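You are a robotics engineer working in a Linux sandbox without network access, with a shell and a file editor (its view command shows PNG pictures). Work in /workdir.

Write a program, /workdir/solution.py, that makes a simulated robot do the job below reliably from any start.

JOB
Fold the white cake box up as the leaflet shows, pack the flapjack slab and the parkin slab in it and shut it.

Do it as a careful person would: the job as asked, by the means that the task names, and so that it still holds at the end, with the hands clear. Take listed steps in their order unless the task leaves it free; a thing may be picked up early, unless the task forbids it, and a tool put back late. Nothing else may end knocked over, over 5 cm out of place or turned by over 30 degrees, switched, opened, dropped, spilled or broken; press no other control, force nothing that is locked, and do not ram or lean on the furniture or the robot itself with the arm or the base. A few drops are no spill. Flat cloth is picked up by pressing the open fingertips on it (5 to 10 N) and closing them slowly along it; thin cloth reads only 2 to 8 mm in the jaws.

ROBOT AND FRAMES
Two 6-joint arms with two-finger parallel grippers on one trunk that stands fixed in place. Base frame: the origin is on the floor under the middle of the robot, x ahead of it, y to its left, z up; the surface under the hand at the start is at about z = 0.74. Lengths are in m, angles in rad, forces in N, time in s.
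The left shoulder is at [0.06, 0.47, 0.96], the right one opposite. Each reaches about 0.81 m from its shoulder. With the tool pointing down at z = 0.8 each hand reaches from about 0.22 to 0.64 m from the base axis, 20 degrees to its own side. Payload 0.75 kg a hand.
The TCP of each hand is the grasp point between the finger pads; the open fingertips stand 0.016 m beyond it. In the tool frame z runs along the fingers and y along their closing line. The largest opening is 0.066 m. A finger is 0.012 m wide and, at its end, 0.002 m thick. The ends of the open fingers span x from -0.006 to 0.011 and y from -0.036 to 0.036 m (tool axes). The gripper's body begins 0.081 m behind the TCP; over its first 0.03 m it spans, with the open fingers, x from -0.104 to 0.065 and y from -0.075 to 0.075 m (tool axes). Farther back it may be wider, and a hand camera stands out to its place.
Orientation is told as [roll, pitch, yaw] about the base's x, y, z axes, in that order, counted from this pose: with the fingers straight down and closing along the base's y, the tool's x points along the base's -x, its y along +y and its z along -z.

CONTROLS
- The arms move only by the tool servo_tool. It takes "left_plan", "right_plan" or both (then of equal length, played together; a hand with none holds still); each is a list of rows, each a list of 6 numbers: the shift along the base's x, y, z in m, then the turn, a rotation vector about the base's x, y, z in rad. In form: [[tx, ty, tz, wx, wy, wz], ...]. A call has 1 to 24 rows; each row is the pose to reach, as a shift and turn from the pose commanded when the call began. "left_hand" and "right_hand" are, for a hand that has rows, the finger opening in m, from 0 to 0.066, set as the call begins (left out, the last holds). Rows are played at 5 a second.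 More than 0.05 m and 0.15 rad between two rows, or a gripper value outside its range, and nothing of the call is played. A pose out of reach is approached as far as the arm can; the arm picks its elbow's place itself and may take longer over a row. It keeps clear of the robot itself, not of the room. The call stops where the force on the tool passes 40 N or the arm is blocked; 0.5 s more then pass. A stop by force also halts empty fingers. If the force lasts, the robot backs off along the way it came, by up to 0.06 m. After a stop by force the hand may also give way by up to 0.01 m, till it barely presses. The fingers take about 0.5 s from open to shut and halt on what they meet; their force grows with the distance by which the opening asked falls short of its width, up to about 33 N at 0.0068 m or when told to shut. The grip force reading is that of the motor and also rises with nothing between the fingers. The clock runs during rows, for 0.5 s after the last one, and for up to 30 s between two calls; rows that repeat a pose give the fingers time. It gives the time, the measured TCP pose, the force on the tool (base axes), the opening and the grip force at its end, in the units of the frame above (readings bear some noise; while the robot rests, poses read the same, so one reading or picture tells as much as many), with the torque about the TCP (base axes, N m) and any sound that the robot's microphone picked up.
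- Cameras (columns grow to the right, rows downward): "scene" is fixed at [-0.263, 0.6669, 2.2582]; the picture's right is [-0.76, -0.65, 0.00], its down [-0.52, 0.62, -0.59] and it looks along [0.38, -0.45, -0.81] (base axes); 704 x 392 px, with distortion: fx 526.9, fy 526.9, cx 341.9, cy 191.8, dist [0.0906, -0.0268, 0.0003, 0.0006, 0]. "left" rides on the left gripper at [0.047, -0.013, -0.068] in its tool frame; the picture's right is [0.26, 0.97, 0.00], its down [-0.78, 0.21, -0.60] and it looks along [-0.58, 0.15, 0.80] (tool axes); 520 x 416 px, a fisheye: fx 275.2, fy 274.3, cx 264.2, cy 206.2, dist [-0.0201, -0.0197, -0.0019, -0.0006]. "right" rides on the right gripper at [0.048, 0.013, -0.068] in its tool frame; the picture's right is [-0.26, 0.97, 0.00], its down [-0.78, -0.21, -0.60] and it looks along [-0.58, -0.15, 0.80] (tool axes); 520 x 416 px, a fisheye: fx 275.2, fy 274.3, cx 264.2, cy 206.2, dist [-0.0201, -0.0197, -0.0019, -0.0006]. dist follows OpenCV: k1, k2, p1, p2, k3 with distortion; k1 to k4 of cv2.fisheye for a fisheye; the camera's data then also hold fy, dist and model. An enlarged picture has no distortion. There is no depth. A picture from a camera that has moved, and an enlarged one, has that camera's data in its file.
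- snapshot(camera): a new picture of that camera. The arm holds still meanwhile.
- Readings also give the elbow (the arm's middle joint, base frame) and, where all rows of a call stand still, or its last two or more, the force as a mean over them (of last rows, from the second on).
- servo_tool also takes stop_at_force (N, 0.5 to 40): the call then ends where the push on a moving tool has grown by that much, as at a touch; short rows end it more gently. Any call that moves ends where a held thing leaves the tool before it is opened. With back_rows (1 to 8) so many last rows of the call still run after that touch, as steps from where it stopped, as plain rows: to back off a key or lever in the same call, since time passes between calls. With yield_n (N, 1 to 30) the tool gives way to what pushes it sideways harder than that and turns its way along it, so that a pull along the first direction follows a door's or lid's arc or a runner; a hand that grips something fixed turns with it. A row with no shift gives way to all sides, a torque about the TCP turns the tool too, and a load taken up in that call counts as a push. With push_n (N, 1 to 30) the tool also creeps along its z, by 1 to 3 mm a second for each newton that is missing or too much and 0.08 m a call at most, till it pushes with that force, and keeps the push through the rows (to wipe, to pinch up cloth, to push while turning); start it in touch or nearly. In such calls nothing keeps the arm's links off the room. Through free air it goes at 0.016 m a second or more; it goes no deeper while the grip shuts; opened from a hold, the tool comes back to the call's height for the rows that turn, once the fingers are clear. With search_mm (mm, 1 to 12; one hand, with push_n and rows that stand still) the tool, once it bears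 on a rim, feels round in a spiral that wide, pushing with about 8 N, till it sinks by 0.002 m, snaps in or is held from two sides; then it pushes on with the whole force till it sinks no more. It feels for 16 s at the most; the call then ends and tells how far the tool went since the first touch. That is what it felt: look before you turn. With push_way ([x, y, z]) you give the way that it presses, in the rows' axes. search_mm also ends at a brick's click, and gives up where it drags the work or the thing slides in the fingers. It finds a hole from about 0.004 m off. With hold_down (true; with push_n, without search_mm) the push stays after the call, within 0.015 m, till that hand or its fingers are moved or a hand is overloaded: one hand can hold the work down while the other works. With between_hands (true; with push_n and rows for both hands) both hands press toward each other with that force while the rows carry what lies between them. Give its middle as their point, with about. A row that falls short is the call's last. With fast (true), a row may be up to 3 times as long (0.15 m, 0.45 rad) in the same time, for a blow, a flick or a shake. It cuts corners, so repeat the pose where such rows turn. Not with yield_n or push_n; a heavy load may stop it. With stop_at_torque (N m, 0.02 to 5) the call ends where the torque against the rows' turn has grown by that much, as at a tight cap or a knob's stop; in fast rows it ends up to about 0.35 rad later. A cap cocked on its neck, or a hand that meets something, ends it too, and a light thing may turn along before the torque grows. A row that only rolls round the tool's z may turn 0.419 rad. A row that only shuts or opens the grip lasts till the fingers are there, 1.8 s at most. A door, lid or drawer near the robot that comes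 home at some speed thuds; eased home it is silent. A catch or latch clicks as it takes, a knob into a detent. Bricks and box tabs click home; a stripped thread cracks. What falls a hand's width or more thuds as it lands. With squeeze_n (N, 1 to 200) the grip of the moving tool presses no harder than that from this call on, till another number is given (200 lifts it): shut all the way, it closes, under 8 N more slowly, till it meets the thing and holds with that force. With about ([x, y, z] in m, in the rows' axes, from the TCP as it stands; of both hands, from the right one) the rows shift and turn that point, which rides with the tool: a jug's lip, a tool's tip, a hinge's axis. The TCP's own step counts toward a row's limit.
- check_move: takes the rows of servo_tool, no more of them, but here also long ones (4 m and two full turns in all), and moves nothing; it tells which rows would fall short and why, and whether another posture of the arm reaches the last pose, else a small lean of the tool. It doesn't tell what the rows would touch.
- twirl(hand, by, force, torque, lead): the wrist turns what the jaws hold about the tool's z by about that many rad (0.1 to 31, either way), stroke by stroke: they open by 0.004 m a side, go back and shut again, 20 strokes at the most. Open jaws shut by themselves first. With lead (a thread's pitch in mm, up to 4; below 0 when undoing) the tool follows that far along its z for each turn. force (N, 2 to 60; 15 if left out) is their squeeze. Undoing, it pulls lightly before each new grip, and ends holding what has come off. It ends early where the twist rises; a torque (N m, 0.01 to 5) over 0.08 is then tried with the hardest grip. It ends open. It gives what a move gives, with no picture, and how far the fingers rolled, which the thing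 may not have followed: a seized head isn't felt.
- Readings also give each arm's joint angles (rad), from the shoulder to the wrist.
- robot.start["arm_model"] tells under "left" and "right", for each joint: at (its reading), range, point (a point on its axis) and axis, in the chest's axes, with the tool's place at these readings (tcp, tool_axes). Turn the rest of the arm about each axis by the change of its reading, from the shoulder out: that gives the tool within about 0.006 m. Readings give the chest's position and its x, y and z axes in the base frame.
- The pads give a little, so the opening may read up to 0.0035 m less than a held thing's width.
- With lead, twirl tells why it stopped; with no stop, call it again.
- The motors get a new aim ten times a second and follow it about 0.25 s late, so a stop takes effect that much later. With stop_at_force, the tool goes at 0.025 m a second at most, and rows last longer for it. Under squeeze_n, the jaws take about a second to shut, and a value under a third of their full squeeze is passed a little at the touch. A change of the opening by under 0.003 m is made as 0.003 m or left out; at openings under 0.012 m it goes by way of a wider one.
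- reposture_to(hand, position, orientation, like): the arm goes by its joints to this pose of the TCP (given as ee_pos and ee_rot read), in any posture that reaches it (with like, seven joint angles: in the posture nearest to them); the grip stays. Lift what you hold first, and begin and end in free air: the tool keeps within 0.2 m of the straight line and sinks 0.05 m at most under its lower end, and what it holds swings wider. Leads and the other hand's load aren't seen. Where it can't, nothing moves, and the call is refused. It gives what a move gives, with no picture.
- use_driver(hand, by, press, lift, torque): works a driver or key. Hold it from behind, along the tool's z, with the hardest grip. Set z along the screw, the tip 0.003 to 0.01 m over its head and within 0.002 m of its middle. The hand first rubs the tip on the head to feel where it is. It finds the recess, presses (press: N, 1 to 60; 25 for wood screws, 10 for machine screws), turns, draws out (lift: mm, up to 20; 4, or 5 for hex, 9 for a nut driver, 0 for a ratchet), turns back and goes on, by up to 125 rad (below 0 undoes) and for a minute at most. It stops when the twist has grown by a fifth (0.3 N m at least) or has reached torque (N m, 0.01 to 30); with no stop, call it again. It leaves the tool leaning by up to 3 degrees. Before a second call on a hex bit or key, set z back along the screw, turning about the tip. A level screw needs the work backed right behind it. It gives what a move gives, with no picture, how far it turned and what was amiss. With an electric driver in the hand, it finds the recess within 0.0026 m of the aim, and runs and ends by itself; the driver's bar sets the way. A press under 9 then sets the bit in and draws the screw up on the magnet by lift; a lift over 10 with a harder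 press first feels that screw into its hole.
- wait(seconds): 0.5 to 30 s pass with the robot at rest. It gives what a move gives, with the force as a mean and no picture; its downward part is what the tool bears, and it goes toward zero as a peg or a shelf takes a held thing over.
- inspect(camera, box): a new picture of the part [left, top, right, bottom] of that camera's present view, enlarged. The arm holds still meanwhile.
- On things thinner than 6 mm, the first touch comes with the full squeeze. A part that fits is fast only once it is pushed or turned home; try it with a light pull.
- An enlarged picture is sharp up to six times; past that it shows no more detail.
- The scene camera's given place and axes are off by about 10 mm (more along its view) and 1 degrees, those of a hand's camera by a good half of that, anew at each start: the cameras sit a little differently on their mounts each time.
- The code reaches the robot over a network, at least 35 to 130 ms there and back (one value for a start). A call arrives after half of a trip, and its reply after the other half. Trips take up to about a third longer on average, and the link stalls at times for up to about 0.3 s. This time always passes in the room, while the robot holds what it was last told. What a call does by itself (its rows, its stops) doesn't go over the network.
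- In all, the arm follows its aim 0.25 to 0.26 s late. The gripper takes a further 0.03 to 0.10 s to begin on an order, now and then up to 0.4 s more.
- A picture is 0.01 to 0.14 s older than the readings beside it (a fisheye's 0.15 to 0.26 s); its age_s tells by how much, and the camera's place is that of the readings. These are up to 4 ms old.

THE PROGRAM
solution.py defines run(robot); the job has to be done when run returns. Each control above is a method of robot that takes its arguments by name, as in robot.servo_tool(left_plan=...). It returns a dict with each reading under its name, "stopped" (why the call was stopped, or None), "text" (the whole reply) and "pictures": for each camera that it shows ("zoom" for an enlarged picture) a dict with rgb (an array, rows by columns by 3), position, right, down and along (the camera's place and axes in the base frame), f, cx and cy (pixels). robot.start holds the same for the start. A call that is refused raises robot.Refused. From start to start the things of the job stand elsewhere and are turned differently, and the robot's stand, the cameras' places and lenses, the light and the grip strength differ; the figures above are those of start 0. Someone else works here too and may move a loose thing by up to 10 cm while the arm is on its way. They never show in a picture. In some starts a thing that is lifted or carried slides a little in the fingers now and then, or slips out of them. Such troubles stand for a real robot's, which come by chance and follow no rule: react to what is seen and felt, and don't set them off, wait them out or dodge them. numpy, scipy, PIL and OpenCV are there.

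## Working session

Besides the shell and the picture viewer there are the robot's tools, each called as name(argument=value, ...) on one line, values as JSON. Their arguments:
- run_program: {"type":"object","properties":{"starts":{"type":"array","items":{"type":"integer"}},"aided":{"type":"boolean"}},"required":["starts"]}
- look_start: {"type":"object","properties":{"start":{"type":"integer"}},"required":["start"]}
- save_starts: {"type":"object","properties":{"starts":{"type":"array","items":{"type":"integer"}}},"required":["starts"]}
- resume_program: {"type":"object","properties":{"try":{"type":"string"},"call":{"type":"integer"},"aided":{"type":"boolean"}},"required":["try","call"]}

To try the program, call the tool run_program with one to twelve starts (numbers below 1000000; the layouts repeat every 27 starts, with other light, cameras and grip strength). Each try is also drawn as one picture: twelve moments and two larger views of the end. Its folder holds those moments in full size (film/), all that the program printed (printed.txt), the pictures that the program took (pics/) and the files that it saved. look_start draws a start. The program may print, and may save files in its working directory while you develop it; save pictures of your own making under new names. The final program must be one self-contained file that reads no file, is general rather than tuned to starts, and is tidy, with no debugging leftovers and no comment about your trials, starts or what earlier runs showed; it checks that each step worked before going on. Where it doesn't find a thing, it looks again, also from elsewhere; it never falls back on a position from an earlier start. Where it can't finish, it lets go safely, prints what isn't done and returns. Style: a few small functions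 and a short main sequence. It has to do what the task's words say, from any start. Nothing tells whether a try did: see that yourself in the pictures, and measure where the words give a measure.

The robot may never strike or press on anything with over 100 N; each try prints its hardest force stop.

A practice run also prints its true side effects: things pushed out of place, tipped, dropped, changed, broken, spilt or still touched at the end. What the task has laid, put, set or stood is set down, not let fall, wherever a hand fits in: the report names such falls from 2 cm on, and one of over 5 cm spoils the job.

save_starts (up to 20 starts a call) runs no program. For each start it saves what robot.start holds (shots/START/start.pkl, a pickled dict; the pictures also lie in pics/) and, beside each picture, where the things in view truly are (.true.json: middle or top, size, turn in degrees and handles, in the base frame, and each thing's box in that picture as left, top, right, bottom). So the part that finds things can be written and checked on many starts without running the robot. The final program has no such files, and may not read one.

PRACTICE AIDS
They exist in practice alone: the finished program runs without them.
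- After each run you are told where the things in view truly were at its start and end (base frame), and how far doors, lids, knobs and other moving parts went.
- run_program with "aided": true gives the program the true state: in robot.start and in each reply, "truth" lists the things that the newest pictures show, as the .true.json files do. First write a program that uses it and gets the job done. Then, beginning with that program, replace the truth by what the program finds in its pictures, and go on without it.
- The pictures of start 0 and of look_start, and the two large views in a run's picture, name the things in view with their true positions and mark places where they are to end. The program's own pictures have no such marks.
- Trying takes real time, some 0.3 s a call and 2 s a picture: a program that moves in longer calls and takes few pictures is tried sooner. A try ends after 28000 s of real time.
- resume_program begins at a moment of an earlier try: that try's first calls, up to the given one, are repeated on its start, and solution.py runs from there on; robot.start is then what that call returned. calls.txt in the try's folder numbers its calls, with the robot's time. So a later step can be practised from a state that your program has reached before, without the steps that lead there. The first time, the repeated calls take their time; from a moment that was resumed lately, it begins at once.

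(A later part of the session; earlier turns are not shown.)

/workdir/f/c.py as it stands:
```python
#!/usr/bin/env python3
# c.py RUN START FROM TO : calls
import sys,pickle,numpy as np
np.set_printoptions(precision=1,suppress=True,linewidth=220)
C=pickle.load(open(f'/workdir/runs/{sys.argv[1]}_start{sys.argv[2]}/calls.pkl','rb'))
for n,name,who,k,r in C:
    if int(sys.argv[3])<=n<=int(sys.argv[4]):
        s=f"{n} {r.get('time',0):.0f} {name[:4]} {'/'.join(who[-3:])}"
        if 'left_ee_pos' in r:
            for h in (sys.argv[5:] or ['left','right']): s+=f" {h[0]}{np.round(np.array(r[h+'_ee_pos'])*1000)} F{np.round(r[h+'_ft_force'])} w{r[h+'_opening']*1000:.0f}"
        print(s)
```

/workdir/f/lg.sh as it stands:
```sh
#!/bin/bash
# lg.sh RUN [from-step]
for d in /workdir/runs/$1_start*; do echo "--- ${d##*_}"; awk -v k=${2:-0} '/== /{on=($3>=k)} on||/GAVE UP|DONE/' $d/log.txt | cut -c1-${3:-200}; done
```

run_program(starts=[11,14,5,18,25,0], aided=true)

```text
start 11: the program ran to its end; ended at 513 s after 254 calls; force stops 0; side effects: none; picture: runs/054_start11/film.png
truly, at the start (base frame, m): white cake box middle [0.336, 0.004, 0.741], turned 1.0 degrees; flapjack slab middle [0.413, -0.319, 0.75], turned -60.0 degrees; white cake box inside top [0.336, 0.006, 0.743], turned 1.0 degrees; parkin slab middle [0.545, 0.309, 0.75], turned 88.0 degrees; white cake box back wall middle [0.333, 0.105, 0.741], turned to -0.0 degrees (shut 90.0, open 0.0); white cake box lid middle [0.331, 0.2, 0.741], turned to 0.0 degrees (shut 90.0, open 0.0); white cake box left back ear middle [0.228, 0.102, 0.741], turned to 0.0 degrees (shut 90.0, open 0.0); white cake box right back ear middle [0.439, 0.107, 0.741], turned to 0.0 degrees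 (shut 90.0, open 0.0); white cake box left lid wing middle [0.236, 0.201, 0.741], turned to 0.0 degrees (shut 90.0, open 0.0); white cake box right lid wing middle [0.427, 0.206, 0.741], turned to 0.0 degrees (shut 90.0, open 0.0); white cake box lid flap middle [0.329, 0.291, 0.741], turned to 0.0 degrees (shut 90.0, open 0.0); white cake box left side middle [0.23, 0.002, 0.741], turned to -0.0 degrees (shut 90.0, open 0.0); white cake box right side middle [0.441, 0.007, 0.741], turned to -0.0 degrees (shut 90.0, open 0.0); white cake box left front ear middle [0.232, -0.101, 0.741], turned to -0.0 degrees (shut 90.0, open 0.0); white cake box front wall middle [0.338, -0.097, 0.741], turned to -0.0 degrees (shut 90.0, open 0.0); white cake box wall top middle [0.338, -0.124, 0.741], turned to -0.0 degrees (shut 90.0, open 0.0)
truly, at the end (base frame, m): white cake box middle [0.372, 0.009, 0.742], turned 1.0 degrees; flapjack slab middle [0.449, -0.456, 0.75], turned 0.0 degrees; white cake box inside top [0.372, 0.011, 0.743], turned 1.0 degrees; parkin slab middle [0.445, 0.457, 0.75], turned -179.0 degrees; white cake box lid flap middle [0.369, 0.297, 0.741], turned to 0.0 degrees (shut 90.0, open 0.0); white cake box lid middle [0.37, 0.206, 0.742], turned to -0.0 degrees (shut 90.0, open 0.0); white cake box left lid wing middle [0.275, 0.208, 0.742], turned to 0.1 degrees (shut 90.0, open 0.0); white cake box right lid wing middle [0.465, 0.21, 0.742], turned to 0.1 degrees (shut 90.0, open 0.0); white cake box inner wall middle [0.374, -0.146, 0.743], turned to 1.3 degrees (shut 90.0, open 0.0); white cake box left back ear middle [0.286, 0.109, 0.765], turned to -0.9 degrees (shut 90.0, open 0.0); white cake box wall top middle [0.374, -0.119, 0.742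], turned to 0.4 degrees (shut 90.0, open 0.0); white cake box right back ear middle [0.457, 0.11, 0.765], turned to -4.4 degrees (shut 90.0, open 0.0); white cake box back wall middle [0.371, 0.11, 0.742], turned to 0.0 degrees (shut 90.0, open 0.0); white cake box left front ear middle [0.317, -0.069, 0.77], turned to 81.6 degrees (shut 90.0, open 0.0); white cake box right front ear middle [0.458, -0.092, 0.765], turned to -0.3 degrees (shut 90.0, open 0.0); white cake box front wall middle [0.374, -0.091, 0.742], turned to 0.4 degrees (shut 90.0, open 0.0)
truly, parts that move: white cake box back wall turns from 90 (shut) to 0 (open) degrees: -0 at the start, -0 to 0.2 on the way, 0 at the end; white cake box lid turns from 90 (shut) to 0 (open) degrees: 0 at the start, 0 to 0.1 on the way, -0 at the end; white cake box left back ear turns from 90 (shut) to 0 (open) degrees: 0 at the start, -6.7 to 0.1 on the way, -0.9 at the end; white cake box right back ear turns from 90 (shut) to 0 (open) degrees: 0 at the start, -17.3 to 0 on the way, -4.4 at the end; white cake box left lid wing turns from 90 (shut) to 0 (open) degrees: 0 at the start, 0 to 0.1 on the way, 0.1 at the end; white cake box right lid wing turns from 90 (shut) to 0 (open) degrees: 0 at the start, 0 to 0.1 on the way, 0.1 at the end; white cake box lid flap turns from 90 (shut) to 0 (open) degrees: 0 at the start, 0 to 0 on the way, 0 at the end; white cake box left side turns from 90 (shut) to 0 (open) degrees: -0 at the start, -0 to 137.8 on the way, 81 at the end

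start 14: the program ran to its end; ended at 507 s after 249 calls; force stops 0; side effects: none; picture: runs/054_start14/film.png
truly, at the start (base frame, m): white cake box middle [0.431, 0.036, 0.741], turned 108.0 degrees; flapjack slab middle [0.528, -0.381, 0.75], turned 112.0 degrees; white cake box inside top [0.429, 0.035, 0.743], turned 108.0 degrees; parkin slab middle [0.44, 0.287, 0.75], turned -109.0 degrees; white cake box left back ear middle [0.369, -0.096, 0.741], turned to 0.0 degrees (shut 90.0, open 0.0); white cake box right side middle [0.398, 0.136, 0.741], turned to 0.0 degrees (shut 90.0, open 0.0); white cake box left lid wing middle [0.272, -0.118, 0.741], turned to 0.0 degrees (shut 90.0, open 0.0); white cake box right back ear middle [0.303, 0.104, 0.741], turned to 0.0 degrees (shut 90.0, open 0.0); white cake box left side middle [0.465, -0.064, 0.741], turned to -0.0 degrees (shut 90.0, open 0.0); white cake box right front ear middle [0.495, 0.168, 0.741], turned to -0.0 degrees (shut 90.0, open 0.0); white cake box back wall middle [0.335, 0.004, 0.741], turned to -0.0 degrees (shut 90.0, open 0.0); white cake box lid middle [0.245, -0.026, 0.741], turned to 0.0 degrees (shut 90.0, open 0.0); white cake box front wall middle [0.527, 0.068, 0.741], turned to -0.0 degrees (shut 90.0, open 0.0); white cake box right lid wing middle [0.212, 0.063, 0.741], turned to 0.0 degrees (shut 90.0, open 0.0); white cake box left front ear middle [0.562, -0.032, 0.741], turned to -0.0 degrees (shut 90.0, open 0.0); white cake box wall top middle [0.553, 0.076, 0.741], turned to -0.0 degrees (shut 90.0, open 0.0)
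truly, at the end (base frame, m): white cake box middle [0.376, -0.006, 0.742], turned -180.0 degrees; flapjack slab middle [0.453, -0.453, 0.75], turned -180.0 degrees; white cake box inside top [0.376, -0.007, 0.743], turned -180.0 degrees; parkin slab middle [0.457, 0.458, 0.75], turned -179.0 degrees; white cake box lid flap middle [0.379, -0.293, 0.742], turned to 0.0 degrees (shut 90.0, open 0.0); white cake box lid middle [0.378, -0.202, 0.742], turned to -0.0 degrees (shut 90.0, open 0.0); white cake box right lid wing middle [0.283, -0.206, 0.742], turned to 0.1 degrees (shut 90.0, open 0.0); white cake box left lid wing middle [0.473, -0.204, 0.742], turned to 0.1 degrees (shut 90.0, open 0.0); white cake box inner wall middle [0.375, 0.149, 0.742], turned to 1.1 degrees (shut 90.0, open 0.0); white cake box right back ear middle [0.291, -0.107, 0.765], turned to -4.5 degrees (shut 90.0, open 0.0); white cake box wall top middle [0.375, 0.122, 0.742], turned to 0.4 degrees (shut 90.0, open 0.0); white cake box back wall middle [0.377, -0.106, 0.742], turned to 0.0 degrees (shut 90.0, open 0.0); white cake box left back ear middle [0.464, -0.105, 0.765], turned to -6.9 degrees (shut 90.0, open 0.0); white cake box right front ear middle [0.32, 0.071, 0.768], turned to 81.8 degrees (shut 90.0, open 0.0); white cake box left front ear middle [0.458, 0.097, 0.765], turned to 1.6 degrees (shut 90.0, open 0.0); white cake box front wall middle [0.375, 0.095, 0.742], turned to -0.0 degrees (shut 90.0, open 0.0)
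truly, parts that move: white cake box left back ear turns from 90 (shut) to 0 (open) degrees: 0 at the start, -19.6 to 0 on the way, -6.9 at the end; white cake box right side turns from 90 (shut) to 0 (open) degrees: 0 at the start, 0 to 142 on the way, 83.9 at the end; white cake box left lid wing turns from 90 (shut) to 0 (open) degrees: 0 at the start, 0 to 0.1 on the way, 0.1 at the end; white cake box right back ear turns from 90 (shut) to 0 (open) degrees: 0 at the start, -16.5 to 0 on the way, -4.5 at the end; white cake box left side turns from 90 (shut) to 0 (open) degrees: -0 at the start, -0 to 143.2 on the way, 84.2 at the end; white cake box right front ear turns from 90 (shut) to 0 (open) degrees: -0 at the start, -16.5 to 139.8 on the way, 81.8 at the end; white cake box back wall turns from 90 (shut) to 0 (open) degrees: -0 at the start, -0 to -0 on the way, 0 at the end; white cake box lid turns from 90 (shut) to 0 (open) degrees: 0 at the start, 0 to 0 on the way, -0 at the end

start 5: the program ran to its end; ended at 481 s after 244 calls; force stops 0; side effects: none; picture: runs/054_start5/film.png
truly, at the start (base frame, m): white cake box middle [0.473, -0.015, 0.741], turned -8.0 degrees; flapjack slab middle [0.458, -0.288, 0.75], turned -129.0 degrees; white cake box inside top [0.474, -0.013, 0.743], turned -8.0 degrees; parkin slab middle [0.383, 0.352, 0.75], turned 42.0 degrees; white cake box left back ear middle [0.383, 0.099, 0.741], turned to 0.0 degrees (shut 90.0, open 0.0); white cake box left lid wing middle [0.407, 0.196, 0.741], turned to 0.0 degrees (shut 90.0, open 0.0); white cake box left side middle [0.369, 0.0, 0.741], turned to -0.0 degrees (shut 90.0, open 0.0); white cake box back wall middle [0.488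, 0.085, 0.741], turned to -0.0 degrees (shut 90.0, open 0.0); white cake box lid middle [0.501, 0.179, 0.741], turned to 0.0 degrees (shut 90.0, open 0.0); white cake box left front ear middle [0.354, -0.101, 0.741], turned to -0.0 degrees (shut 90.0, open 0.0); white cake box lid flap middle [0.514, 0.269, 0.741], turned to 0.0 degrees (shut 90.0, open 0.0); white cake box wall top middle [0.455, -0.142, 0.741], turned to -0.0 degrees (shut 90.0, open 0.0); white cake box front wall middle [0.459, -0.115, 0.741], turned to -0.0 degrees (shut 90.0, open 0.0); white cake box inner wall middle [0.451, -0.169, 0.741], turned to 0.0 degrees (shut 90.0, open 0.0); white cake box right back ear middle [0.592, 0.069, 0.741], turned to 0.0 degrees (shut 90.0, open 0.0); white cake box right lid wing middle [0.596, 0.169, 0.741], turned to 0.0 degrees (shut 90.0, open 0.0)
truly, at the end (base frame, m): white cake box middle [0.417, 0.019, 0.742], turned 3.0 degrees; flapjack slab middle [0.44, -0.45, 0.75], turned -179.0 degrees; white cake box inside top [0.417, 0.021, 0.743], turned 3.0 degrees; parkin slab middle [0.434, 0.46, 0.75], turned 0.0 degrees; white cake box lid flap middle [0.403, 0.306, 0.741], turned to 0.0 degrees (shut 90.0, open 0.0); white cake box left lid wing middle [0.312, 0.214, 0.742], turned to 0.0 degrees (shut 90.0, open 0.0); white cake box lid middle [0.407, 0.215, 0.741], turned to 0.0 degrees (shut 90.0, open 0.0); white cake box right lid wing middle [0.502, 0.223, 0.742], turned to 0.1 degrees (shut 90.0, open 0.0); white cake box inner wall middle [0.425, -0.136, 0.742], turned to -0.0 degrees (shut 90.0, open 0.0); white cake box left back ear middle [0.307, 0.114, 0.742], turned to 0.1 degrees (shut 90.0, open 0.0); white cake box back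 wall middle [0.412, 0.12, 0.742], turned to -0.0 degrees (shut 90.0, open 0.0); white cake box wall top middle [0.423, -0.109, 0.742], turned to 0.2 degrees (shut 90.0, open 0.0); white cake box left front ear middle [0.317, -0.088, 0.742], turned to 0.0 degrees (shut 90.0, open 0.0); white cake box right back ear middle [0.497, 0.123, 0.765], turned to -0.7 degrees (shut 90.0, open 0.0); white cake box front wall middle [0.422, -0.081, 0.742], turned to 0.1 degrees (shut 90.0, open 0.0); white cake box right front ear middle [0.507, -0.079, 0.765], turned to -0.6 degrees (shut 90.0, open 0.0)
truly, parts that move: white cake box left back ear turns from 90 (shut) to 0 (open) degrees: 0 at the start, 0 to 0.1 on the way, 0.1 at the end; white cake box left lid wing turns from 90 (shut) to 0 (open) degrees: 0 at the start, 0 to 0 on the way, 0 at the end; white cake box left side turns from 90 (shut) to 0 (open) degrees: -0 at the start, -0 to 0.3 on the way, 0.2 at the end; white cake box back wall turns from 90 (shut) to 0 (open) degrees: -0 at the start, -0 to -0 on the way, -0 at the end; white cake box lid turns from 90 (shut) to 0 (open) degrees: 0 at the start, 0 to 0 on the way, 0 at the end; white cake box left front ear turns from 90 (shut) to 0 (open) degrees: -0 at the start, -0 to -0 on the way, 0 at the end; white cake box lid flap turns from 90 (shut) to 0 (open) degrees: 0 at the start, 0 to 0 on the way, 0 at the end; white cake box wall top turns from 90 (shut) to 0 (open) degrees: -0 at the start, -0 to 0.2 on the way, 0.2 at the end

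start 18: the program ran to its end; ended at 561 s after 278 calls; force stops 0; side effects: none; picture: runs/054_start18/film.png
truly, at the start (base frame, m): white cake box middle [0.441, -0.113, 0.741], turned 65.0 degrees; flapjack slab middle [0.5, -0.369, 0.75], turned -59.0 degrees; white cake box inside top [0.439, -0.112, 0.743], turned 65.0 degrees; parkin slab middle [0.355, 0.343, 0.75], turned -2.0 degrees; white cake box right lid wing middle [0.301, 0.058, 0.741], turned to 0.0 degrees (shut 90.0, open 0.0); white cake box right back ear middle [0.395, 0.025, 0.741], turned to 0.0 degrees (shut 90.0, open 0.0); white cake box left side middle [0.396, -0.209, 0.741], turned to 0.0 degrees (shut 90.0, open 0.0); white cake box left back ear middle [0.305, -0.166, 0.741], turned to 0.0 degrees (shut 90.0, open 0.0); white cake box left front ear middle [0.489, -0.252, 0.741], turned to -0.0 degrees (shut 90.0, open 0.0); white cake box lid middle [0.263, -0.03, 0.741], turned to -0.0 degrees (shut 90.0, open 0.0); white cake box back wall middle [0.349, -0.07, 0.741], turned to -0.0 degrees (shut 90.0, open 0.0); white cake box right side middle [0.485, -0.017, 0.741], turned to -0.0 degrees (shut 90.0, open 0.0); white cake box lid flap middle [0.18, 0.009, 0.741], turned to -0.0 degrees (shut 90.0, open 0.0); white cake box front wall middle [0.532, -0.156, 0.741], turned to -0.0 degrees (shut 90.0, open 0.0); white cake box left lid wing middle [0.22, -0.115, 0.741], turned to 0.0 degrees (shut 90.0, open 0.0); white cake box wall top middle [0.557, -0.167, 0.741], turned to 0.0 degrees (shut 90.0, open 0.0)
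truly, at the end (base frame, m): white cake box middle [0.377, 0.005, 0.742], turned -1.0 degrees; flapjack slab middle [0.457, -0.453, 0.75], turned 0.0 degrees; white cake box inside top [0.377, 0.006, 0.743], turned -1.0 degrees; parkin slab middle [0.448, 0.453, 0.75], turned 0.0 degrees; white cake box lid flap middle [0.381, 0.292, 0.742], turned to 0.0 degrees (shut 90.0, open 0.0); white cake box lid middle [0.38, 0.201, 0.741], turned to 0.0 degrees (shut 90.0, open 0.0); white cake box left lid wing middle [0.285, 0.205, 0.742], turned to 0.1 degrees (shut 90.0, open 0.0); white cake box right lid wing middle [0.475, 0.203, 0.742], turned to 0.1 degrees (shut 90.0, open 0.0); white cake box inner wall middle [0.375, -0.15, 0.742], turned to 1.3 degrees (shut 90.0, open 0.0); white cake box left back ear middle [0.292, 0.106, 0.765], turned to -1.3 degrees (shut 90.0, open 0.0); white cake box wall top middle [0.376, -0.123, 0.742], turned to 0.5 degrees (shut 90.0, open 0.0); white cake box back wall middle [0.379, 0.106, 0.741], turned to -0.0 degrees (shut 90.0, open 0.0); white cake box right back ear middle [0.468, 0.103, 0.765], turned to -12.8 degrees (shut 90.0, open 0.0); white cake box left front ear middle [0.319, -0.073, 0.77], turned to 80.2 degrees (shut 90.0, open 0.0); white cake box right front ear middle [0.458, -0.099, 0.766], turned to 2.1 degrees (shut 90.0, open 0.0); white cake box front wall middle [0.376, -0.096, 0.742], turned to 0.0 degrees (shut 90.0, open 0.0)
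truly, parts that move: white cake box right lid wing turns from 90 (shut) to 0 (open) degrees: 0 at the start, 0 to 0.1 on the way, 0.1 at the end; white cake box right back ear turns from 90 (shut) to 0 (open) degrees: 0 at the start, -29 to 0 on the way, -12.8 at the end; white cake box left side turns from 90 (shut) to 0 (open) degrees: 0 at the start, 0 to 135.2 on the way, 79.8 at the end; white cake box left back ear turns from 90 (shut) to 0 (open) degrees: 0 at the start, -1.8 to 0.1 on the way, -1.3 at the end; white cake box left front ear turns from 90 (shut) to 0 (open) degrees: -0 at the start, -1.8 to 137.3 on the way, 80.2 at the end; white cake box lid turns from 90 (shut) to 0 (open) degrees: -0 at the start, -0 to -0 on the way, 0 at the end; white cake box back wall turns from 90 (shut) to 0 (open) degrees: -0 at the start, -0 to 0.7 on the way, -0 at the end; white cake box right side turns from 90 (shut) to 0 (open) degrees: -0 at the start, -0 to 147 on the way, 86.6 at the end

start 25: the program ran to its end; ended at 510 s after 250 calls; force stops 0; side effects: none; picture: runs/054_start25/film.png
truly, at the start (base frame, m): white cake box middle [0.317, 0.057, 0.741], turned -160.0 degrees; flapjack slab middle [0.496, -0.326, 0.75], turned 169.0 degrees; white cake box inside top [0.317, 0.055, 0.743], turned -160.0 degrees; parkin slab middle [0.431, 0.324, 0.75], turned 2.0 degrees; white cake box back wall middle [0.352, -0.038, 0.741], turned to -0.0 degrees (shut 90.0, open 0.0); white cake box lid middle [0.385, -0.127, 0.741], turned to 0.0 degrees (shut 90.0, open 0.0); white cake box right back ear middle [0.253, -0.074, 0.741], turned to 0.0 degrees (shut 90.0, open 0.0); white cake box right lid wing middle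 [0.297, -0.163, 0.741], turned to 0.0 degrees (shut 90.0, open 0.0); white cake box left back ear middle [0.45, -0.001, 0.741], turned to 0.0 degrees (shut 90.0, open 0.0); white cake box left lid wing middle [0.475, -0.097, 0.741], turned to 0.0 degrees (shut 90.0, open 0.0); white cake box front wall middle [0.281, 0.151, 0.741], turned to -0.0 degrees (shut 90.0, open 0.0); white cake box lid flap middle [0.416, -0.213, 0.741], turned to 0.0 degrees (shut 90.0, open 0.0); white cake box wall top middle [0.272, 0.177, 0.741], turned to -0.0 degrees (shut 90.0, open 0.0); white cake box right side middle [0.217, 0.02, 0.741], turned to -0.0 degrees (shut 90.0, open 0.0); white cake box inner wall middle [0.262, 0.202, 0.741], turned to 0.0 degrees (shut 90.0, open 0.0); white cake box left front ear middle [0.38, 0.189, 0.741], turned to -0.0 degrees (shut 90.0, open 0.0)
truly, at the end (base frame, m): white cake box middle [0.369, -0.002, 0.742], turned -179.0 degrees; flapjack slab middle [0.449, -0.448, 0.75], turned -179.0 degrees; white cake box inside top [0.369, -0.003, 0.743], turned -179.0 degrees; parkin slab middle [0.439, 0.464, 0.75], turned 1.0 degrees; white cake box lid flap middle [0.372, -0.289, 0.741], turned to 0.0 degrees (shut 90.0, open 0.0); white cake box lid middle [0.371, -0.198, 0.742], turned to -0.0 degrees (shut 90.0, open 0.0); white cake box right lid wing middle [0.276, -0.202, 0.742], turned to 0.2 degrees (shut 90.0, open 0.0); white cake box left lid wing middle [0.467, -0.2, 0.742], turned to 0.0 degrees (shut 90.0, open 0.0); white cake box inner wall middle [0.366, 0.153, 0.742], turned to 1.3 degrees (shut 90.0, open 0.0); white cake box right back ear middle [0.285, -0.103, 0.765], turned to -0.8 degrees (shut 90.0, open 0.0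); white cake box wall top middle [0.367, 0.126, 0.742], turned to 0.2 degrees (shut 90.0, open 0.0); white cake box left back ear middle [0.456, -0.101, 0.765], turned to -4.3 degrees (shut 90.0, open 0.0); white cake box back wall middle [0.37, -0.102, 0.742], turned to 0.0 degrees (shut 90.0, open 0.0); white cake box right front ear middle [0.311, 0.076, 0.769], turned to 79.6 degrees (shut 90.0, open 0.0); white cake box left front ear middle [0.451, 0.102, 0.765], turned to 0.5 degrees (shut 90.0, open 0.0); white cake box front wall middle [0.367, 0.099, 0.742], turned to 0.2 degrees (shut 90.0, open 0.0)
truly, parts that move: white cake box back wall turns from 90 (shut) to 0 (open) degrees: -0 at the start, -0 to -0 on the way, 0 at the end; white cake box lid turns from 90 (shut) to 0 (open) degrees: 0 at the start, 0 to 0 on the way, -0 at the end; white cake box right back ear turns from 90 (shut) to 0 (open) degrees: 0 at the start, -7.8 to 0 on the way, -0.8 at the end; white cake box right lid wing turns from 90 (shut) to 0 (open) degrees: 0 at the start, 0 to 0.2 on the way, 0.2 at the end; white cake box left back ear turns from 90 (shut) to 0 (open) degrees: 0 at the start, -17.1 to 0 on the way, -4.3 at the end; white cake box left lid wing turns from 90 (shut) to 0 (open) degrees: 0 at the start, 0 to 0 on the way, 0 at the end; white cake box front wall turns from 90 (shut) to 0 (open) degrees: -0 at the start, -0 to 0.3 on the way, 0.2 at the end; white cake box lid flap turns from 90 (shut) to 0 (open) degrees: 0 at the start, 0 to 0 on the way, 0 at the end

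start 0: the program ran to its end; ended at 525 s after 254 calls; force stops 0; side effects: none; picture: runs/054_start0/film.png
truly, at the start (base frame, m): white cake box middle [0.319, -0.126, 0.741], turned -31.0 degrees; flapjack slab middle [0.408, -0.459, 0.75], turned -51.0 degrees; white cake box inside top [0.32, -0.125, 0.743], turned -31.0 degrees; parkin slab middle [0.585, 0.229, 0.75], turned 87.0 degrees; white cake box left lid wing middle [0.339, 0.094, 0.741], turned to 0.0 degrees (shut 90.0, open 0.0); white cake box lid middle [0.42, 0.042, 0.741], turned to 0.0 degrees (shut 90.0, open 0.0); white cake box left back ear middle [0.28, 0.014, 0.741], turned to 0.0 degrees (shut 90.0, open 0.0); white cake box back wall middle [0.371, -0.04, 0.741], turned to -0.0 degrees (shut 90.0, open 0.0); white cake box lid flap middle [0.466, 0.12, 0.741], turned to 0.0 degrees (shut 90.0, open 0.0); white cake box right front ear middle [0.357, -0.268, 0.741], turned to -0.0 degrees (shut 90.0, open 0.0); white cake box right lid wing middle [0.503, -0.004, 0.741], turned to 0.0 degrees (shut 90.0, open 0.0); white cake box front wall middle [0.267, -0.213, 0.741], turned to -0.0 degrees (shut 90.0, open 0.0); white cake box left side middle [0.228, -0.072, 0.741], turned to -0.0 degrees (shut 90.0, open 0.0); white cake box wall top middle [0.253, -0.236, 0.741], turned to -0.0 degrees (shut 90.0, open 0.0); white cake box right side middle [0.41, -0.181, 0.741], turned to -0.0 degrees (shut 90.0, open 0.0); white cake box inner wall middle [0.239, -0.26, 0.741], turned to 0.0 degrees (shut 90.0, open 0.0)
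truly, at the end (base frame, m): white cake box middle [0.368, 0.005, 0.742], turned -1.0 degrees; flapjack slab middle [0.408, -0.459, 0.75], turned -51.0 degrees; white cake box inside top [0.368, 0.007, 0.743], turned -1.0 degrees; parkin slab middle [0.444, 0.456, 0.75], turned 1.0 degrees; white cake box lid flap middle [0.375, 0.292, 0.741], turned to 0.0 degrees (shut 90.0, open 0.0); white cake box lid middle [0.373, 0.201, 0.742], turned to -0.0 degrees (shut 90.0, open 0.0); white cake box left lid wing middle [0.278, 0.207, 0.742], turned to 0.1 degrees (shut 90.0, open 0.0); white cake box inner wall middle [0.364, -0.15, 0.742], turned to 1.2 degrees (shut 90.0, open 0.0); white cake box right lid wing middle [0.468, 0.202, 0.742], turned to 0.1 degrees (shut 90.0, open 0.0); white cake box left back ear middle [0.285, 0.107, 0.765], turned to -0.8 degrees (shut 90.0, open 0.0); white cake box wall top middle [0.365, -0.123, 0.742], turned to 0.0 degrees (shut 90.0, open 0.0); white cake box right front ear middle [0.449, -0.099, 0.765], turned to 1.4 degrees (shut 90.0, open 0.0); white cake box back wall middle [0.371, 0.106, 0.742], turned to 0.0 degrees (shut 90.0, open 0.0); white cake box right back ear middle [0.457, 0.103, 0.765], turned to -4.5 degrees (shut 90.0, open 0.0); white cake box left front ear middle [0.31, -0.068, 0.77], turned to 86.9 degrees (shut 90.0, open 0.0); white cake box front wall middle [0.365, -0.096, 0.741], turned to -0.0 degrees (shut 90.0, open 0.0)
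truly, parts that move: white cake box left lid wing turns from 90 (shut) to 0 (open) degrees: 0 at the start, 0 to 0.1 on the way, 0.1 at the end; white cake box lid turns from 90 (shut) to 0 (open) degrees: 0 at the start, 0 to 0 on the way, -0 at the end; white cake box left back ear turns from 90 (shut) to 0 (open) degrees: 0 at the start, -6.4 to 0.1 on the way, -0.8 at the end; white cake box back wall turns from 90 (shut) to 0 (open) degrees: -0 at the start, -0 to -0 on the way, 0 at the end; white cake box lid flap turns from 90 (shut) to 0 (open) degrees: 0 at the start, 0 to 0 on the way, 0 at the end; white cake box right front ear turns from 90 (shut) to 0 (open) degrees: -0 at the start, -17.2 to 1.5 on the way, 1.4 at the end; white cake box right lid wing turns from 90 (shut) to 0 (open) degrees: 0 at the start, 0 to 0.1 on the way, 0.1 at the end; white cake box front wall turns from 90 (shut) to 0 (open) degrees: -0 at the start, -0 to 0.3 on the way, -0 at the end
```

```bash
cd /workdir/f; ./lg.sh 054
```

```text
--- start0
40 == 0 clearing the table t=79 min=4
46  slabs [590. 228.  86.] [ 410. -464.  128.]
72  slabs [450. 456. 178.] [ 410. -464.  128.]
74  look [ 322. -128.  -31.] 0.89 err [-0.2 -0.2 -0.1]
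74 == 1 folding the far side t=160 min=8
92  look [331.  75.  22.] 0.84 err [-1.5  0.2 -0. ]
109  look [323.  69.  20.] 0.84 err [-1.4 -0.4  0. ]
141  look [321.  71.  22.] 0.81 err [-1.9 -0.5 -0.1] FS=86/84 FBE=-0/-5
141 == 2 folding the near side t=286 min=17
159  look [417.  12.   7.] 0.95 err [-1.2 -2.  -0.2] FFE=-5/-5
190  look [418.  13.   7.] 0.94 err [-0.7  0.2  0. ] NS=83/81
190 == 3 folding the front ears t=378 min=22
198  glance err [0.1 0.7 0. ] goal err [ 1.4 -2.5  0. ]
221  look [374.  15.   1.] 0.93 err [-0.2  0.9  0.1] FFE=1/1 NFE=35/83
232  glance err [0.3 1.  0.1] goal err [3.6 4.2 0.8]
254  look [371.   4.  -1.] 0.93 err [-0.3  0.6  0.1] FFE=1/1 NFE=80/87
254 GAVE UP Failed('the far front ear does not stay folded') 
--- start11
40 == 0 clearing the table t=79 min=4
46  slabs [546. 308.  88.] [ 414. -320.  120.]
88  slabs [450. 456.   0.] [ 450. -452.    0.]
90  look [340.   4.   1.] 0.96 err [ 0.2  0.3 -0.1]
90 == 1 folding the far side t=188 min=10
107  look [322.  66.  19.] 0.91 err [-0.1 -2.6 -0. ]
140  look [320.  71.  21.] 0.87 err [-0.8 -0.1  0.2] FS=89/84 FBE=1/-4
140 == 2 folding the near side t=283 min=17
158  look [417.  13.   7.] 0.96 err [-0.8 -0.6 -0.2] FFE=-4/-4
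193  look [419.  15.   7.] 0.96 err [-0.3 -0.5 -0.1] NS=82/81
193 == 3 folding the front ears t=380 min=22
205  glance err [-0.3  0.9  0.2] goal err [-1.6 -2.5  0. ]
226  look [376.  14.  -0.] 0.96 err [-0.1  0.5 -0.1] FFE=1/1 NFE=80/82
237  glance err [0.1 1.6 0.2] goal err [-0.8  0.9 -0.4]
254  look [376.  10.   0.] 0.96 err [-0.1  0.8 -0.1] FFE=0/-0 NFE=80/82
254 GAVE UP Failed('the far front ear does not stay folded') 
--- start14
40 == 0 clearing the table t=78 min=3
46  slabs [518. 384.  68.] [ 434. -288.  114.]
92  slabs [442. 452.   2.] [ 450. -452.  178.]
94  look [427. -34.  72.] 0.82 err [-0.6 -0.1  0.1]
94 == 1 folding the far side t=193 min=9
112  look [318.  60.  16.] 0.90 err [-0.1  1.2 -0.3]
145  look [316.  60.  17.] 0.86 err [-0.8 -0.8 -0.8] FS=94/84 FBE=-11/-7
145 == 2 folding the near side t=295 min=17
163  look [421.  14.   6.] 0.95 err [-0.7 -0.1 -0.3] FFE=-7/-7
195  look [419.  12.   6.] 0.89 err [-2.6 -0.  -0.7] NS=92/84 NFE=-1/-4 NBE=-3/-4
195 == 3 folding the front ears t=386 min=22
204  glance err [-1.7 -1.3  0.2] goal err [ 3.7  0.5 -0.1]
226  look [368.  11.  -0.] 0.96 err [-1.2  0.8 -0.4] FFE=1/1 NFE=79/82
235  glance err [-1.5 -0.4  0.3] goal err [2.4 2.7 0.1]
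249  look [372.   9.  -0.] 0.96 err [-0.8  1.3 -0.2] FFE=1/2 NFE=79/82
249 GAVE UP Failed('the far front ear does not stay folded') 
--- start18
40 == 0 clearing the table t=78 min=3
46  slabs [350. 344. 178.] [ 490. -368.  122.]
70  FAILED Failed('the flapjack slab has been moved') ['move_slab']
80  slabs [446. 456. 178.] [ 446. -344.  124.]
104  slabs [446. 456. 178.] [ 450. -452.    2.]
106  look [ 435. -113.   65.] 0.73 err [ 0.5 -0.9 -0. ]
106 == 1 folding the far side t=220 min=11
124  look [347.  61.  28.] 0.72 err [ 1.5 -2.5 -0.6]
141  look [321.  69.  20.] 0.68 err [ 1.5  0.1 -0.6]
173  look [320.  70.  21.] 0.53 err [ 1.2 -1.7 -0.5] FS=78/86 FBE=-0/-13
173 == 2 folding the near side t=345 min=19
191  look [423.  11.   5.] 0.92 err [ 0.  -0.2 -0.6] FFE=-9/-13
222  look [423.   9.   5.] 0.90 err [-1.8 -1.  -1.1] NS=87/79
222 == 3 folding the front ears t=435 min=23
234  glance err [ 0.8 -1.1 -0.1] goal err [-3.5 -3.6 -0.8]
254  look [377.  15.   0.] 0.96 err [ 1.9  0.9 -0.4] FFE=2/2 NFE=80/80
264  glance err [ 1.1 -0.9 -0. ] goal err [ 3.8  3.  -0.3]
278  look [372.   6.  -1.] 0.95 err [ 1.5  1.  -0.4] FFE=2/2 NFE=79/80
278 GAVE UP Failed('the far front ear does not stay folded') 
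--- start25
40 == 0 clearing the table t=81 min=4
46  slabs [494. 332.  10.] [ 434. -316.  176.]
89  slabs [446. 452.   0.] [ 442. -456.  178.]
91  look [323. -51. -20.] 0.90 err [-0.1 -0.4 -0.1]
91 == 1 folding the far side t=189 min=10
109  look [327.  72.  22.] 0.82 err [-0.8 -0.5  0.1]
142  look [325.  74.  24.] 0.74 err [-1.9 -0.6  0.1] FS=88/84 FFE=-5/-4 FBE=-0/-4
142 == 2 folding the near side t=288 min=17
160  look [423.  14.   4.] 0.81 err [-0.5 -0.4 -0.2]
192  look [423.  13.   4.] 0.79 err [-0.9 -0.3 -0.1] NS=86/82
192 == 3 folding the front ears t=381 min=22
202  glance err [ 0.  -0.5 -0.2] goal err [ 2.1 -1.5  0.6]
225  look [370.  13.  -0.] 0.95 err [-0.8  0.3 -0.1] FFE=1/1 NFE=79/80
236  glance err [-0.3  0.3 -0.2] goal err [ 0.7  0.8 -0.1]
250  look [374.   9.  -0.] 0.94 err [-0.9  0.4 -0.1] FFE=0/0 NFE=79/80
250 GAVE UP Failed('the far front ear does not stay folded') 
--- start5
40 == 0 clearing the table t=79 min=4
46  slabs [394. 348.  42.] [ 466. -292.   50.]
72  FAILED Failed('the flapjack slab has been moved') ['move_slab']
82  slabs [450. 456. 178.] [ 446. -344.   50.]
109  slabs [450. 456. 178.] [ 446. -456.    2.]
111  look [485. -19.  -9.] 0.96 err [ 0.4  0.5 -0.1]
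111 == 1 folding the far side t=226 min=11
129  look [320.  71.  20.] 0.66 err [-1.5 -0.2  0.3]
161  look [318.  72.  22.] 0.64 err [-1.9 -0.2  0.5] FS=90/83
161 == 2 folding the near side t=327 min=18
179  look [422.  11.   4.] 0.93 err [-1.  -2.3 -0.3]
211  look [426.  14.   2.] 0.96 err [-1.7  0.3 -0.2] NS=-4/0
244  look [428.  16.   2.] 0.96 err [-1.2  0.5 -0.2] NS=-3/0
244 GAVE UP Failed('the near side does not stay folded') 
```

```bash
cd /workdir/dev; grep -n "ear" steps*.py e2[0-9].py e30.py | head -40; cd /workdir/f; ./c.py 054 11 198 226
```

```text
steps.py:84:def pinch_ear(rig, box, x, tilt):
steps.py:85:    """Raise a front ear off the table: one fingertip presses it by its crease, the other lifts its end."""
steps.py:119:    box = box.changed(angles={"far front ear": 38})
steps.py:121:    showing = path_of("far front ear", hold(107, -106, 90, 90), box, tipped(box, -130, 12), tipped(flat, -130, 40), tipped(flat, -130, 70))
steps.py:128:def fold_near_side(rig, box):
steps.py:129:    box = box.changed(angles={"near front ear": 42})
steps.py:131:    showing = path_of("near front ear", hold(-107, -106, 110, 90), box, tipped(box, 118, 20), tipped(flat, 118, 42))
steps.py:132:    rolling = path_of("near side", hold(-98, 42, 0, 90), *[
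steps.py:133:        (tipped(at(x, y, 0, box.angles), 118, tip, {"near side": fold}), down(push))
steps2.py:4:    return path_of("near side", hold(-99, 15, -32, -90), box.changed(angles={"near side": angle}))[0][0]
steps2.py:8:    """The back hand takes the near side, slides the box to goal and presses it down there."""
steps2.py:9:    path = [holding_side(box, box.angles["near side"]), holding_side(goal, 90)]
steps2.py:15:def ear_sweep(box, name, R, top):
steps2.py:16:    """Stops for shut fingers that sweep an ear round by its top edge."""
steps2.py:26:def fold_ear(rig, hand, box, name, R, top=135):
steps2.py:27:    stops = ear_sweep(box, name, R, top)
steps2.py:34:def fold_front_ears(rig, box):
steps2.py:35:    goal = at(375, 10, 0, {**box.angles, "near side": 90})
steps2.py:37:    for name, heading in (("far front ear", 90), ("near front ear", 115)):
steps2.py:38:        fold_ear(rig, FRONT, goal, name, lean(heading, 25))
steps3.py:49:        arm.learn_sag()
steps3.py:63:    clear = edge.stop(20, 0.7 * edge.length + 6, 0, 0, edge.slant, edge.tilt)
steps3.py:64:    rig.move(hand, (rising[5][0], FREE), (rising[3][0], FREE), clear, step=8)
steps3.py:101:def fold_back_ears(rig, box):
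steps3.py:106:    for name, heading in (("far back ear", -70), ("near back ear", -110)):
steps3.py:107:        fold_ear(rig, BACK, goal, name, lean(heading, 30))
e21.py:12:    turn_up(rig,BACK,Edge(box,'near wing',225,35,90),155,'near wing')
e23.py:4:    fold_panel(rig,box,'near wing',(231,-90,1,17,22),160,(34,178,leaning(-11,-28,-17)),at(371,-142,0));box=peek(rig,'nw');checkpoint(rig,'nw')
e29.py:7:    fold_flat_panel(rig,box,'near side',(420,15,6),(13,-42),(5,-90,1,22,20),147);box=peek(rig,'near');checkpoint(rig,'near')
e30.py:10:        tr=rig.swing(h,T);rig.play({h:tr+tr[-1:]*2},rest=True);rig.arms[h].learn_sag()
198 393 serv steady/come/reach l[331.  37. 769.] F[ 1.  0. -0.] w40 r[ 336. -341. 1040.] F[1. 0. 0.] w66
199 394 serv come/reach/settle l[330.  35. 770.] F[ 2. -1. -2.] w40 r[ 336. -342. 1040.] F[ 2. -0. -0.] w66
200 396 serv come/reach/settle l[329.  35. 772.] F[ 0. -1. -2.] w40 r[ 336. -342. 1040.] F[2. 0. 0.] w66
201 397 serv come/reach/settle l[330.  35. 772.] F[ 0. -0. -1.] w40 r[ 336. -342. 1040.] F[ 1.  0. -0.] w66
202 398 serv come/reach/settle l[330.  37. 771.] F[ 0.  1. -2.] w40 r[ 336. -342. 1040.] F[1. 0. 0.] w66
203 400 serv steady/pinch/shut l[331.  36. 772.] F[-0. -0.  1.] w2 r[ 336. -342. 1040.] F[1. 1. 0.] w66
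204 403 serv fold_front_ears/steady l[294.  41. 774.] F[ 0. -1.  5.] w2 r[ 336. -342. 1040.] F[2. 1. 0.] w66
205 0 snap _/glance/picture
206 405 repo hover/posture/rejoint l[294.  42. 774.] F[ 1. -2.  4.] w2 r[ 488.  -81. 1052.] F[-6. -4. -2.] w66
207 407 serv come/hover/swing l[294.  42. 774.] F[ 1. -3.  5.] w2 r[486. -84. 835.] F[-4. -3.  0.] w0
208 409 serv sweep_ear/come/reach l[294.  42. 774.] F[ 0. -3.  6.] w2 r[487. -84. 787.] F[-3. -3.  1.] w0
209 411 serv come/reach/settle l[294.  42. 774.] F[ 0. -2.  4.] w2 r[485. -80. 787.] F[-0. -1. -0.] w0
210 414 serv fold_front_ears/sweep_ears/sweep_ear l[294.  43. 774.] F[-1. -1.  7.] w2 r[435. -50. 796.] F[-3. -4.  3.] w0
211 421 wait fold_front_ears/sweep_ears/sweep_ear l[294.  43. 774.] F[ 1. -0.  6.] w2 r[435. -48. 796.] F[-2. -4.  3.] w0
212 423 serv fold_front_ears/sweep_ears/sweep_ear l[293.  43. 774.] F[-0. -1.  6.] w2 r[435. -84. 840.] F[ 0. -0. -4.] w0
213 425 repo hover/posture/rejoint l[293.  43. 774.] F[-0.  1.  8.] w2 r[277. -72. 995.] F[ 4.  4. -0.] w0
214 427 serv come/hover/swing l[293.  43. 774.] F[ 0. -1.  6.] w2 r[265. -86. 840.] F[ 0.  0. -0.] w0
215 429 serv sweep_ear/come/reach l[293.  43. 774.] F[-1. -1.  6.] w2 r[266. -85. 789.] F[ 1. -0.  0.] w0
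216 432 serv fold_front_ears/sweep_ears/sweep_ear l[294.  43. 774.] F[-0.  0.  7.] w2 r[315. -48. 791.] F[-2. -5.  1.] w0
217 439 wait fold_front_ears/sweep_ears/sweep_ear l[294.  43. 774.] F[-0. -1.  7.] w2 r[315. -48. 790.] F[-2. -3.  2.] w0
218 442 serv fold_front_ears/sweep_ears/sweep_ear l[294.  43. 774.] F[ 0. -0.  6.] w2 r[309. -83. 840.] F[ 0.  0. -4.] w0
219 444 serv sweep_ears/park/swing l[294.  43. 774.] F[ 0. -1.  7.] w2 r[ 320.  -73. 1007.] F[3. 3. 0.] w66
220 446 repo park/posture/rejoint l[294.  43. 774.] F[-0. -0.  7.] w2 r[ 338. -340. 1040.] F[5. 1. 2.] w66
221 447 serv fold_front_ears/leave l[294.  44. 772.] F[ 2. -3. -2.] w40 r[ 338. -340. 1040.] F[4. 2. 1.] w66
222 449 serv fold_front_ears/leave l[293.  70. 869.] F[-1. -1. -1.] w40 r[ 338. -341. 1040.] F[4. 0. 0.] w66
223 452 serv look/park/swing l[ 299.   65. 1008.] F[ 2. -4.  1.] w66 r[ 337. -341. 1040.] F[3. 2. 2.] w66
224 455 repo park/posture/rejoint l[ 341.  342. 1042.] F[ 4. -1.  1.] w66 r[ 337. -341. 1040.] F[2. 1. 1.] w66
225 0 snap _/look/picture
226 0 snap _/look/picture
```

```bash
cd /workdir/dev; sed -n 1,45p steps2.py; grep -n "def path_of" -A12 *.py | head -30; grep -l "front ear" ../runs/*/printed.txt ../runs/*/log.txt 2>/dev/null | tail -20 | tr '\n' ' '
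```

```text
def holding_side(box, angle):
    return path_of("near side", hold(-99, 15, -32, -90), box.changed(angles={"near side": angle}))[0][0]


def steady(rig, box, goal):
    """The back hand takes the near side, slides the box to goal and presses it down there."""
    path = [holding_side(box, box.angles["near side"]), holding_side(goal, 90)]
    come(rig, BACK, path, 40, back=50, up=30)
    shut(rig, BACK)
    rig.move(BACK, path[1], (path[1], down(12)), step=12)


def ear_sweep(box, name, R, top):
    """Stops for shut fingers that sweep an ear round by its top edge."""
    x, y = np.sign(PANELS[name][3][0])
    stops = []
    for angle in np.linspace(box.angles[name] - 15, top, 8):
        frame = box.changed(angles={name: angle}).place(name)
        point = put(frame, (x * 128, y * 103, -10.5))
        stops.append((tool_at(point, box.pose[:3, :3] @ R, vec(2.4, 0, 1)), frame[:3, 2] * np.clip(angle / 40, 0, 3)))
    return stops


def fold_ear(rig, hand, box, name, R, top=135):
    stops = ear_sweep(box, name, R, top)
    come(rig, hand, stops, SHUT, back=0, up=50)
    rig.move(hand, *stops[1:], step=8)
    rig.call("wait", seconds=6);note(rig,hand,'swept',TIP,1)
    rig.move(hand, stops[5], (stops[4][0], FREE), raised(stops[4][0], 50), step=10)


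def fold_front_ears(rig, box):
    goal = at(375, 10, 0, {**box.angles, "near side": 90})
    steady(rig, box, goal)
    for name, heading in (("far front ear", 90), ("near front ear", 115)):
        fold_ear(rig, FRONT, goal, name, lean(heading, 25))


def chain_stop(box, wall, roll, tilt, opening, force):
    """The inner fingertip on the inner wall, with the front wall and the two creases of its top at these angles."""
    frame = box.changed(angles={"front wall": wall, "wall top": roll, "inner wall": roll}).place("inner wall")
    R = box.pose[:3, :3] @ rx(np.radians(tilt)) @ DOWN
    return tool_at(put(frame, (0, -164, 0)), R, TIP + (0, opening / 2 + 1, 0)), frame[:3, 2] * force
steps.py:22:def path_of(name, grip, *stages):
steps.py-23-    """Stops for a hand that holds a panel while the box goes through stages, each a box or (box, push)."""
steps.py-24-    stages, stops = [s if isinstance(s, tuple) else (s, FREE) for s in stages], []
steps.py-25-    for (a, push_a), (b, push_b) in zip(stages[:1] + stages, stages):
steps.py-26-        for t in np.arange(1, 5) / 4 if stops else [1]:
steps.py-27-            box = Box(blend(a.pose, b.pose, t), {k: a.angles[k] + (b.angles[k] - a.angles[k]) * t for k in CREASES})
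steps.py-28-            stops.append((box.place(name) @ grip, vec(*push_a) * (1 - t) + vec(*push_b) * t))
steps.py-29-    return stops
steps.py-30-
steps.py-31-
steps.py-32-def wrist_for(arm, poses):
steps.py-33-    """Of the wrist's two postures at the first pose, the one that keeps farther from the joints' ends along all."""
steps.py-34-    def room(q):
../runs/003_start7/printed.txt ../runs/004_start11/printed.txt ../runs/024_start11/printed.txt ../runs/053_start11/log.txt ../runs/054_start0/log.txt ../runs/054_start11/log.txt ../runs/054_start14/log.txt ../runs/054_start18/log.txt ../runs/054_start25/log.txt 
```

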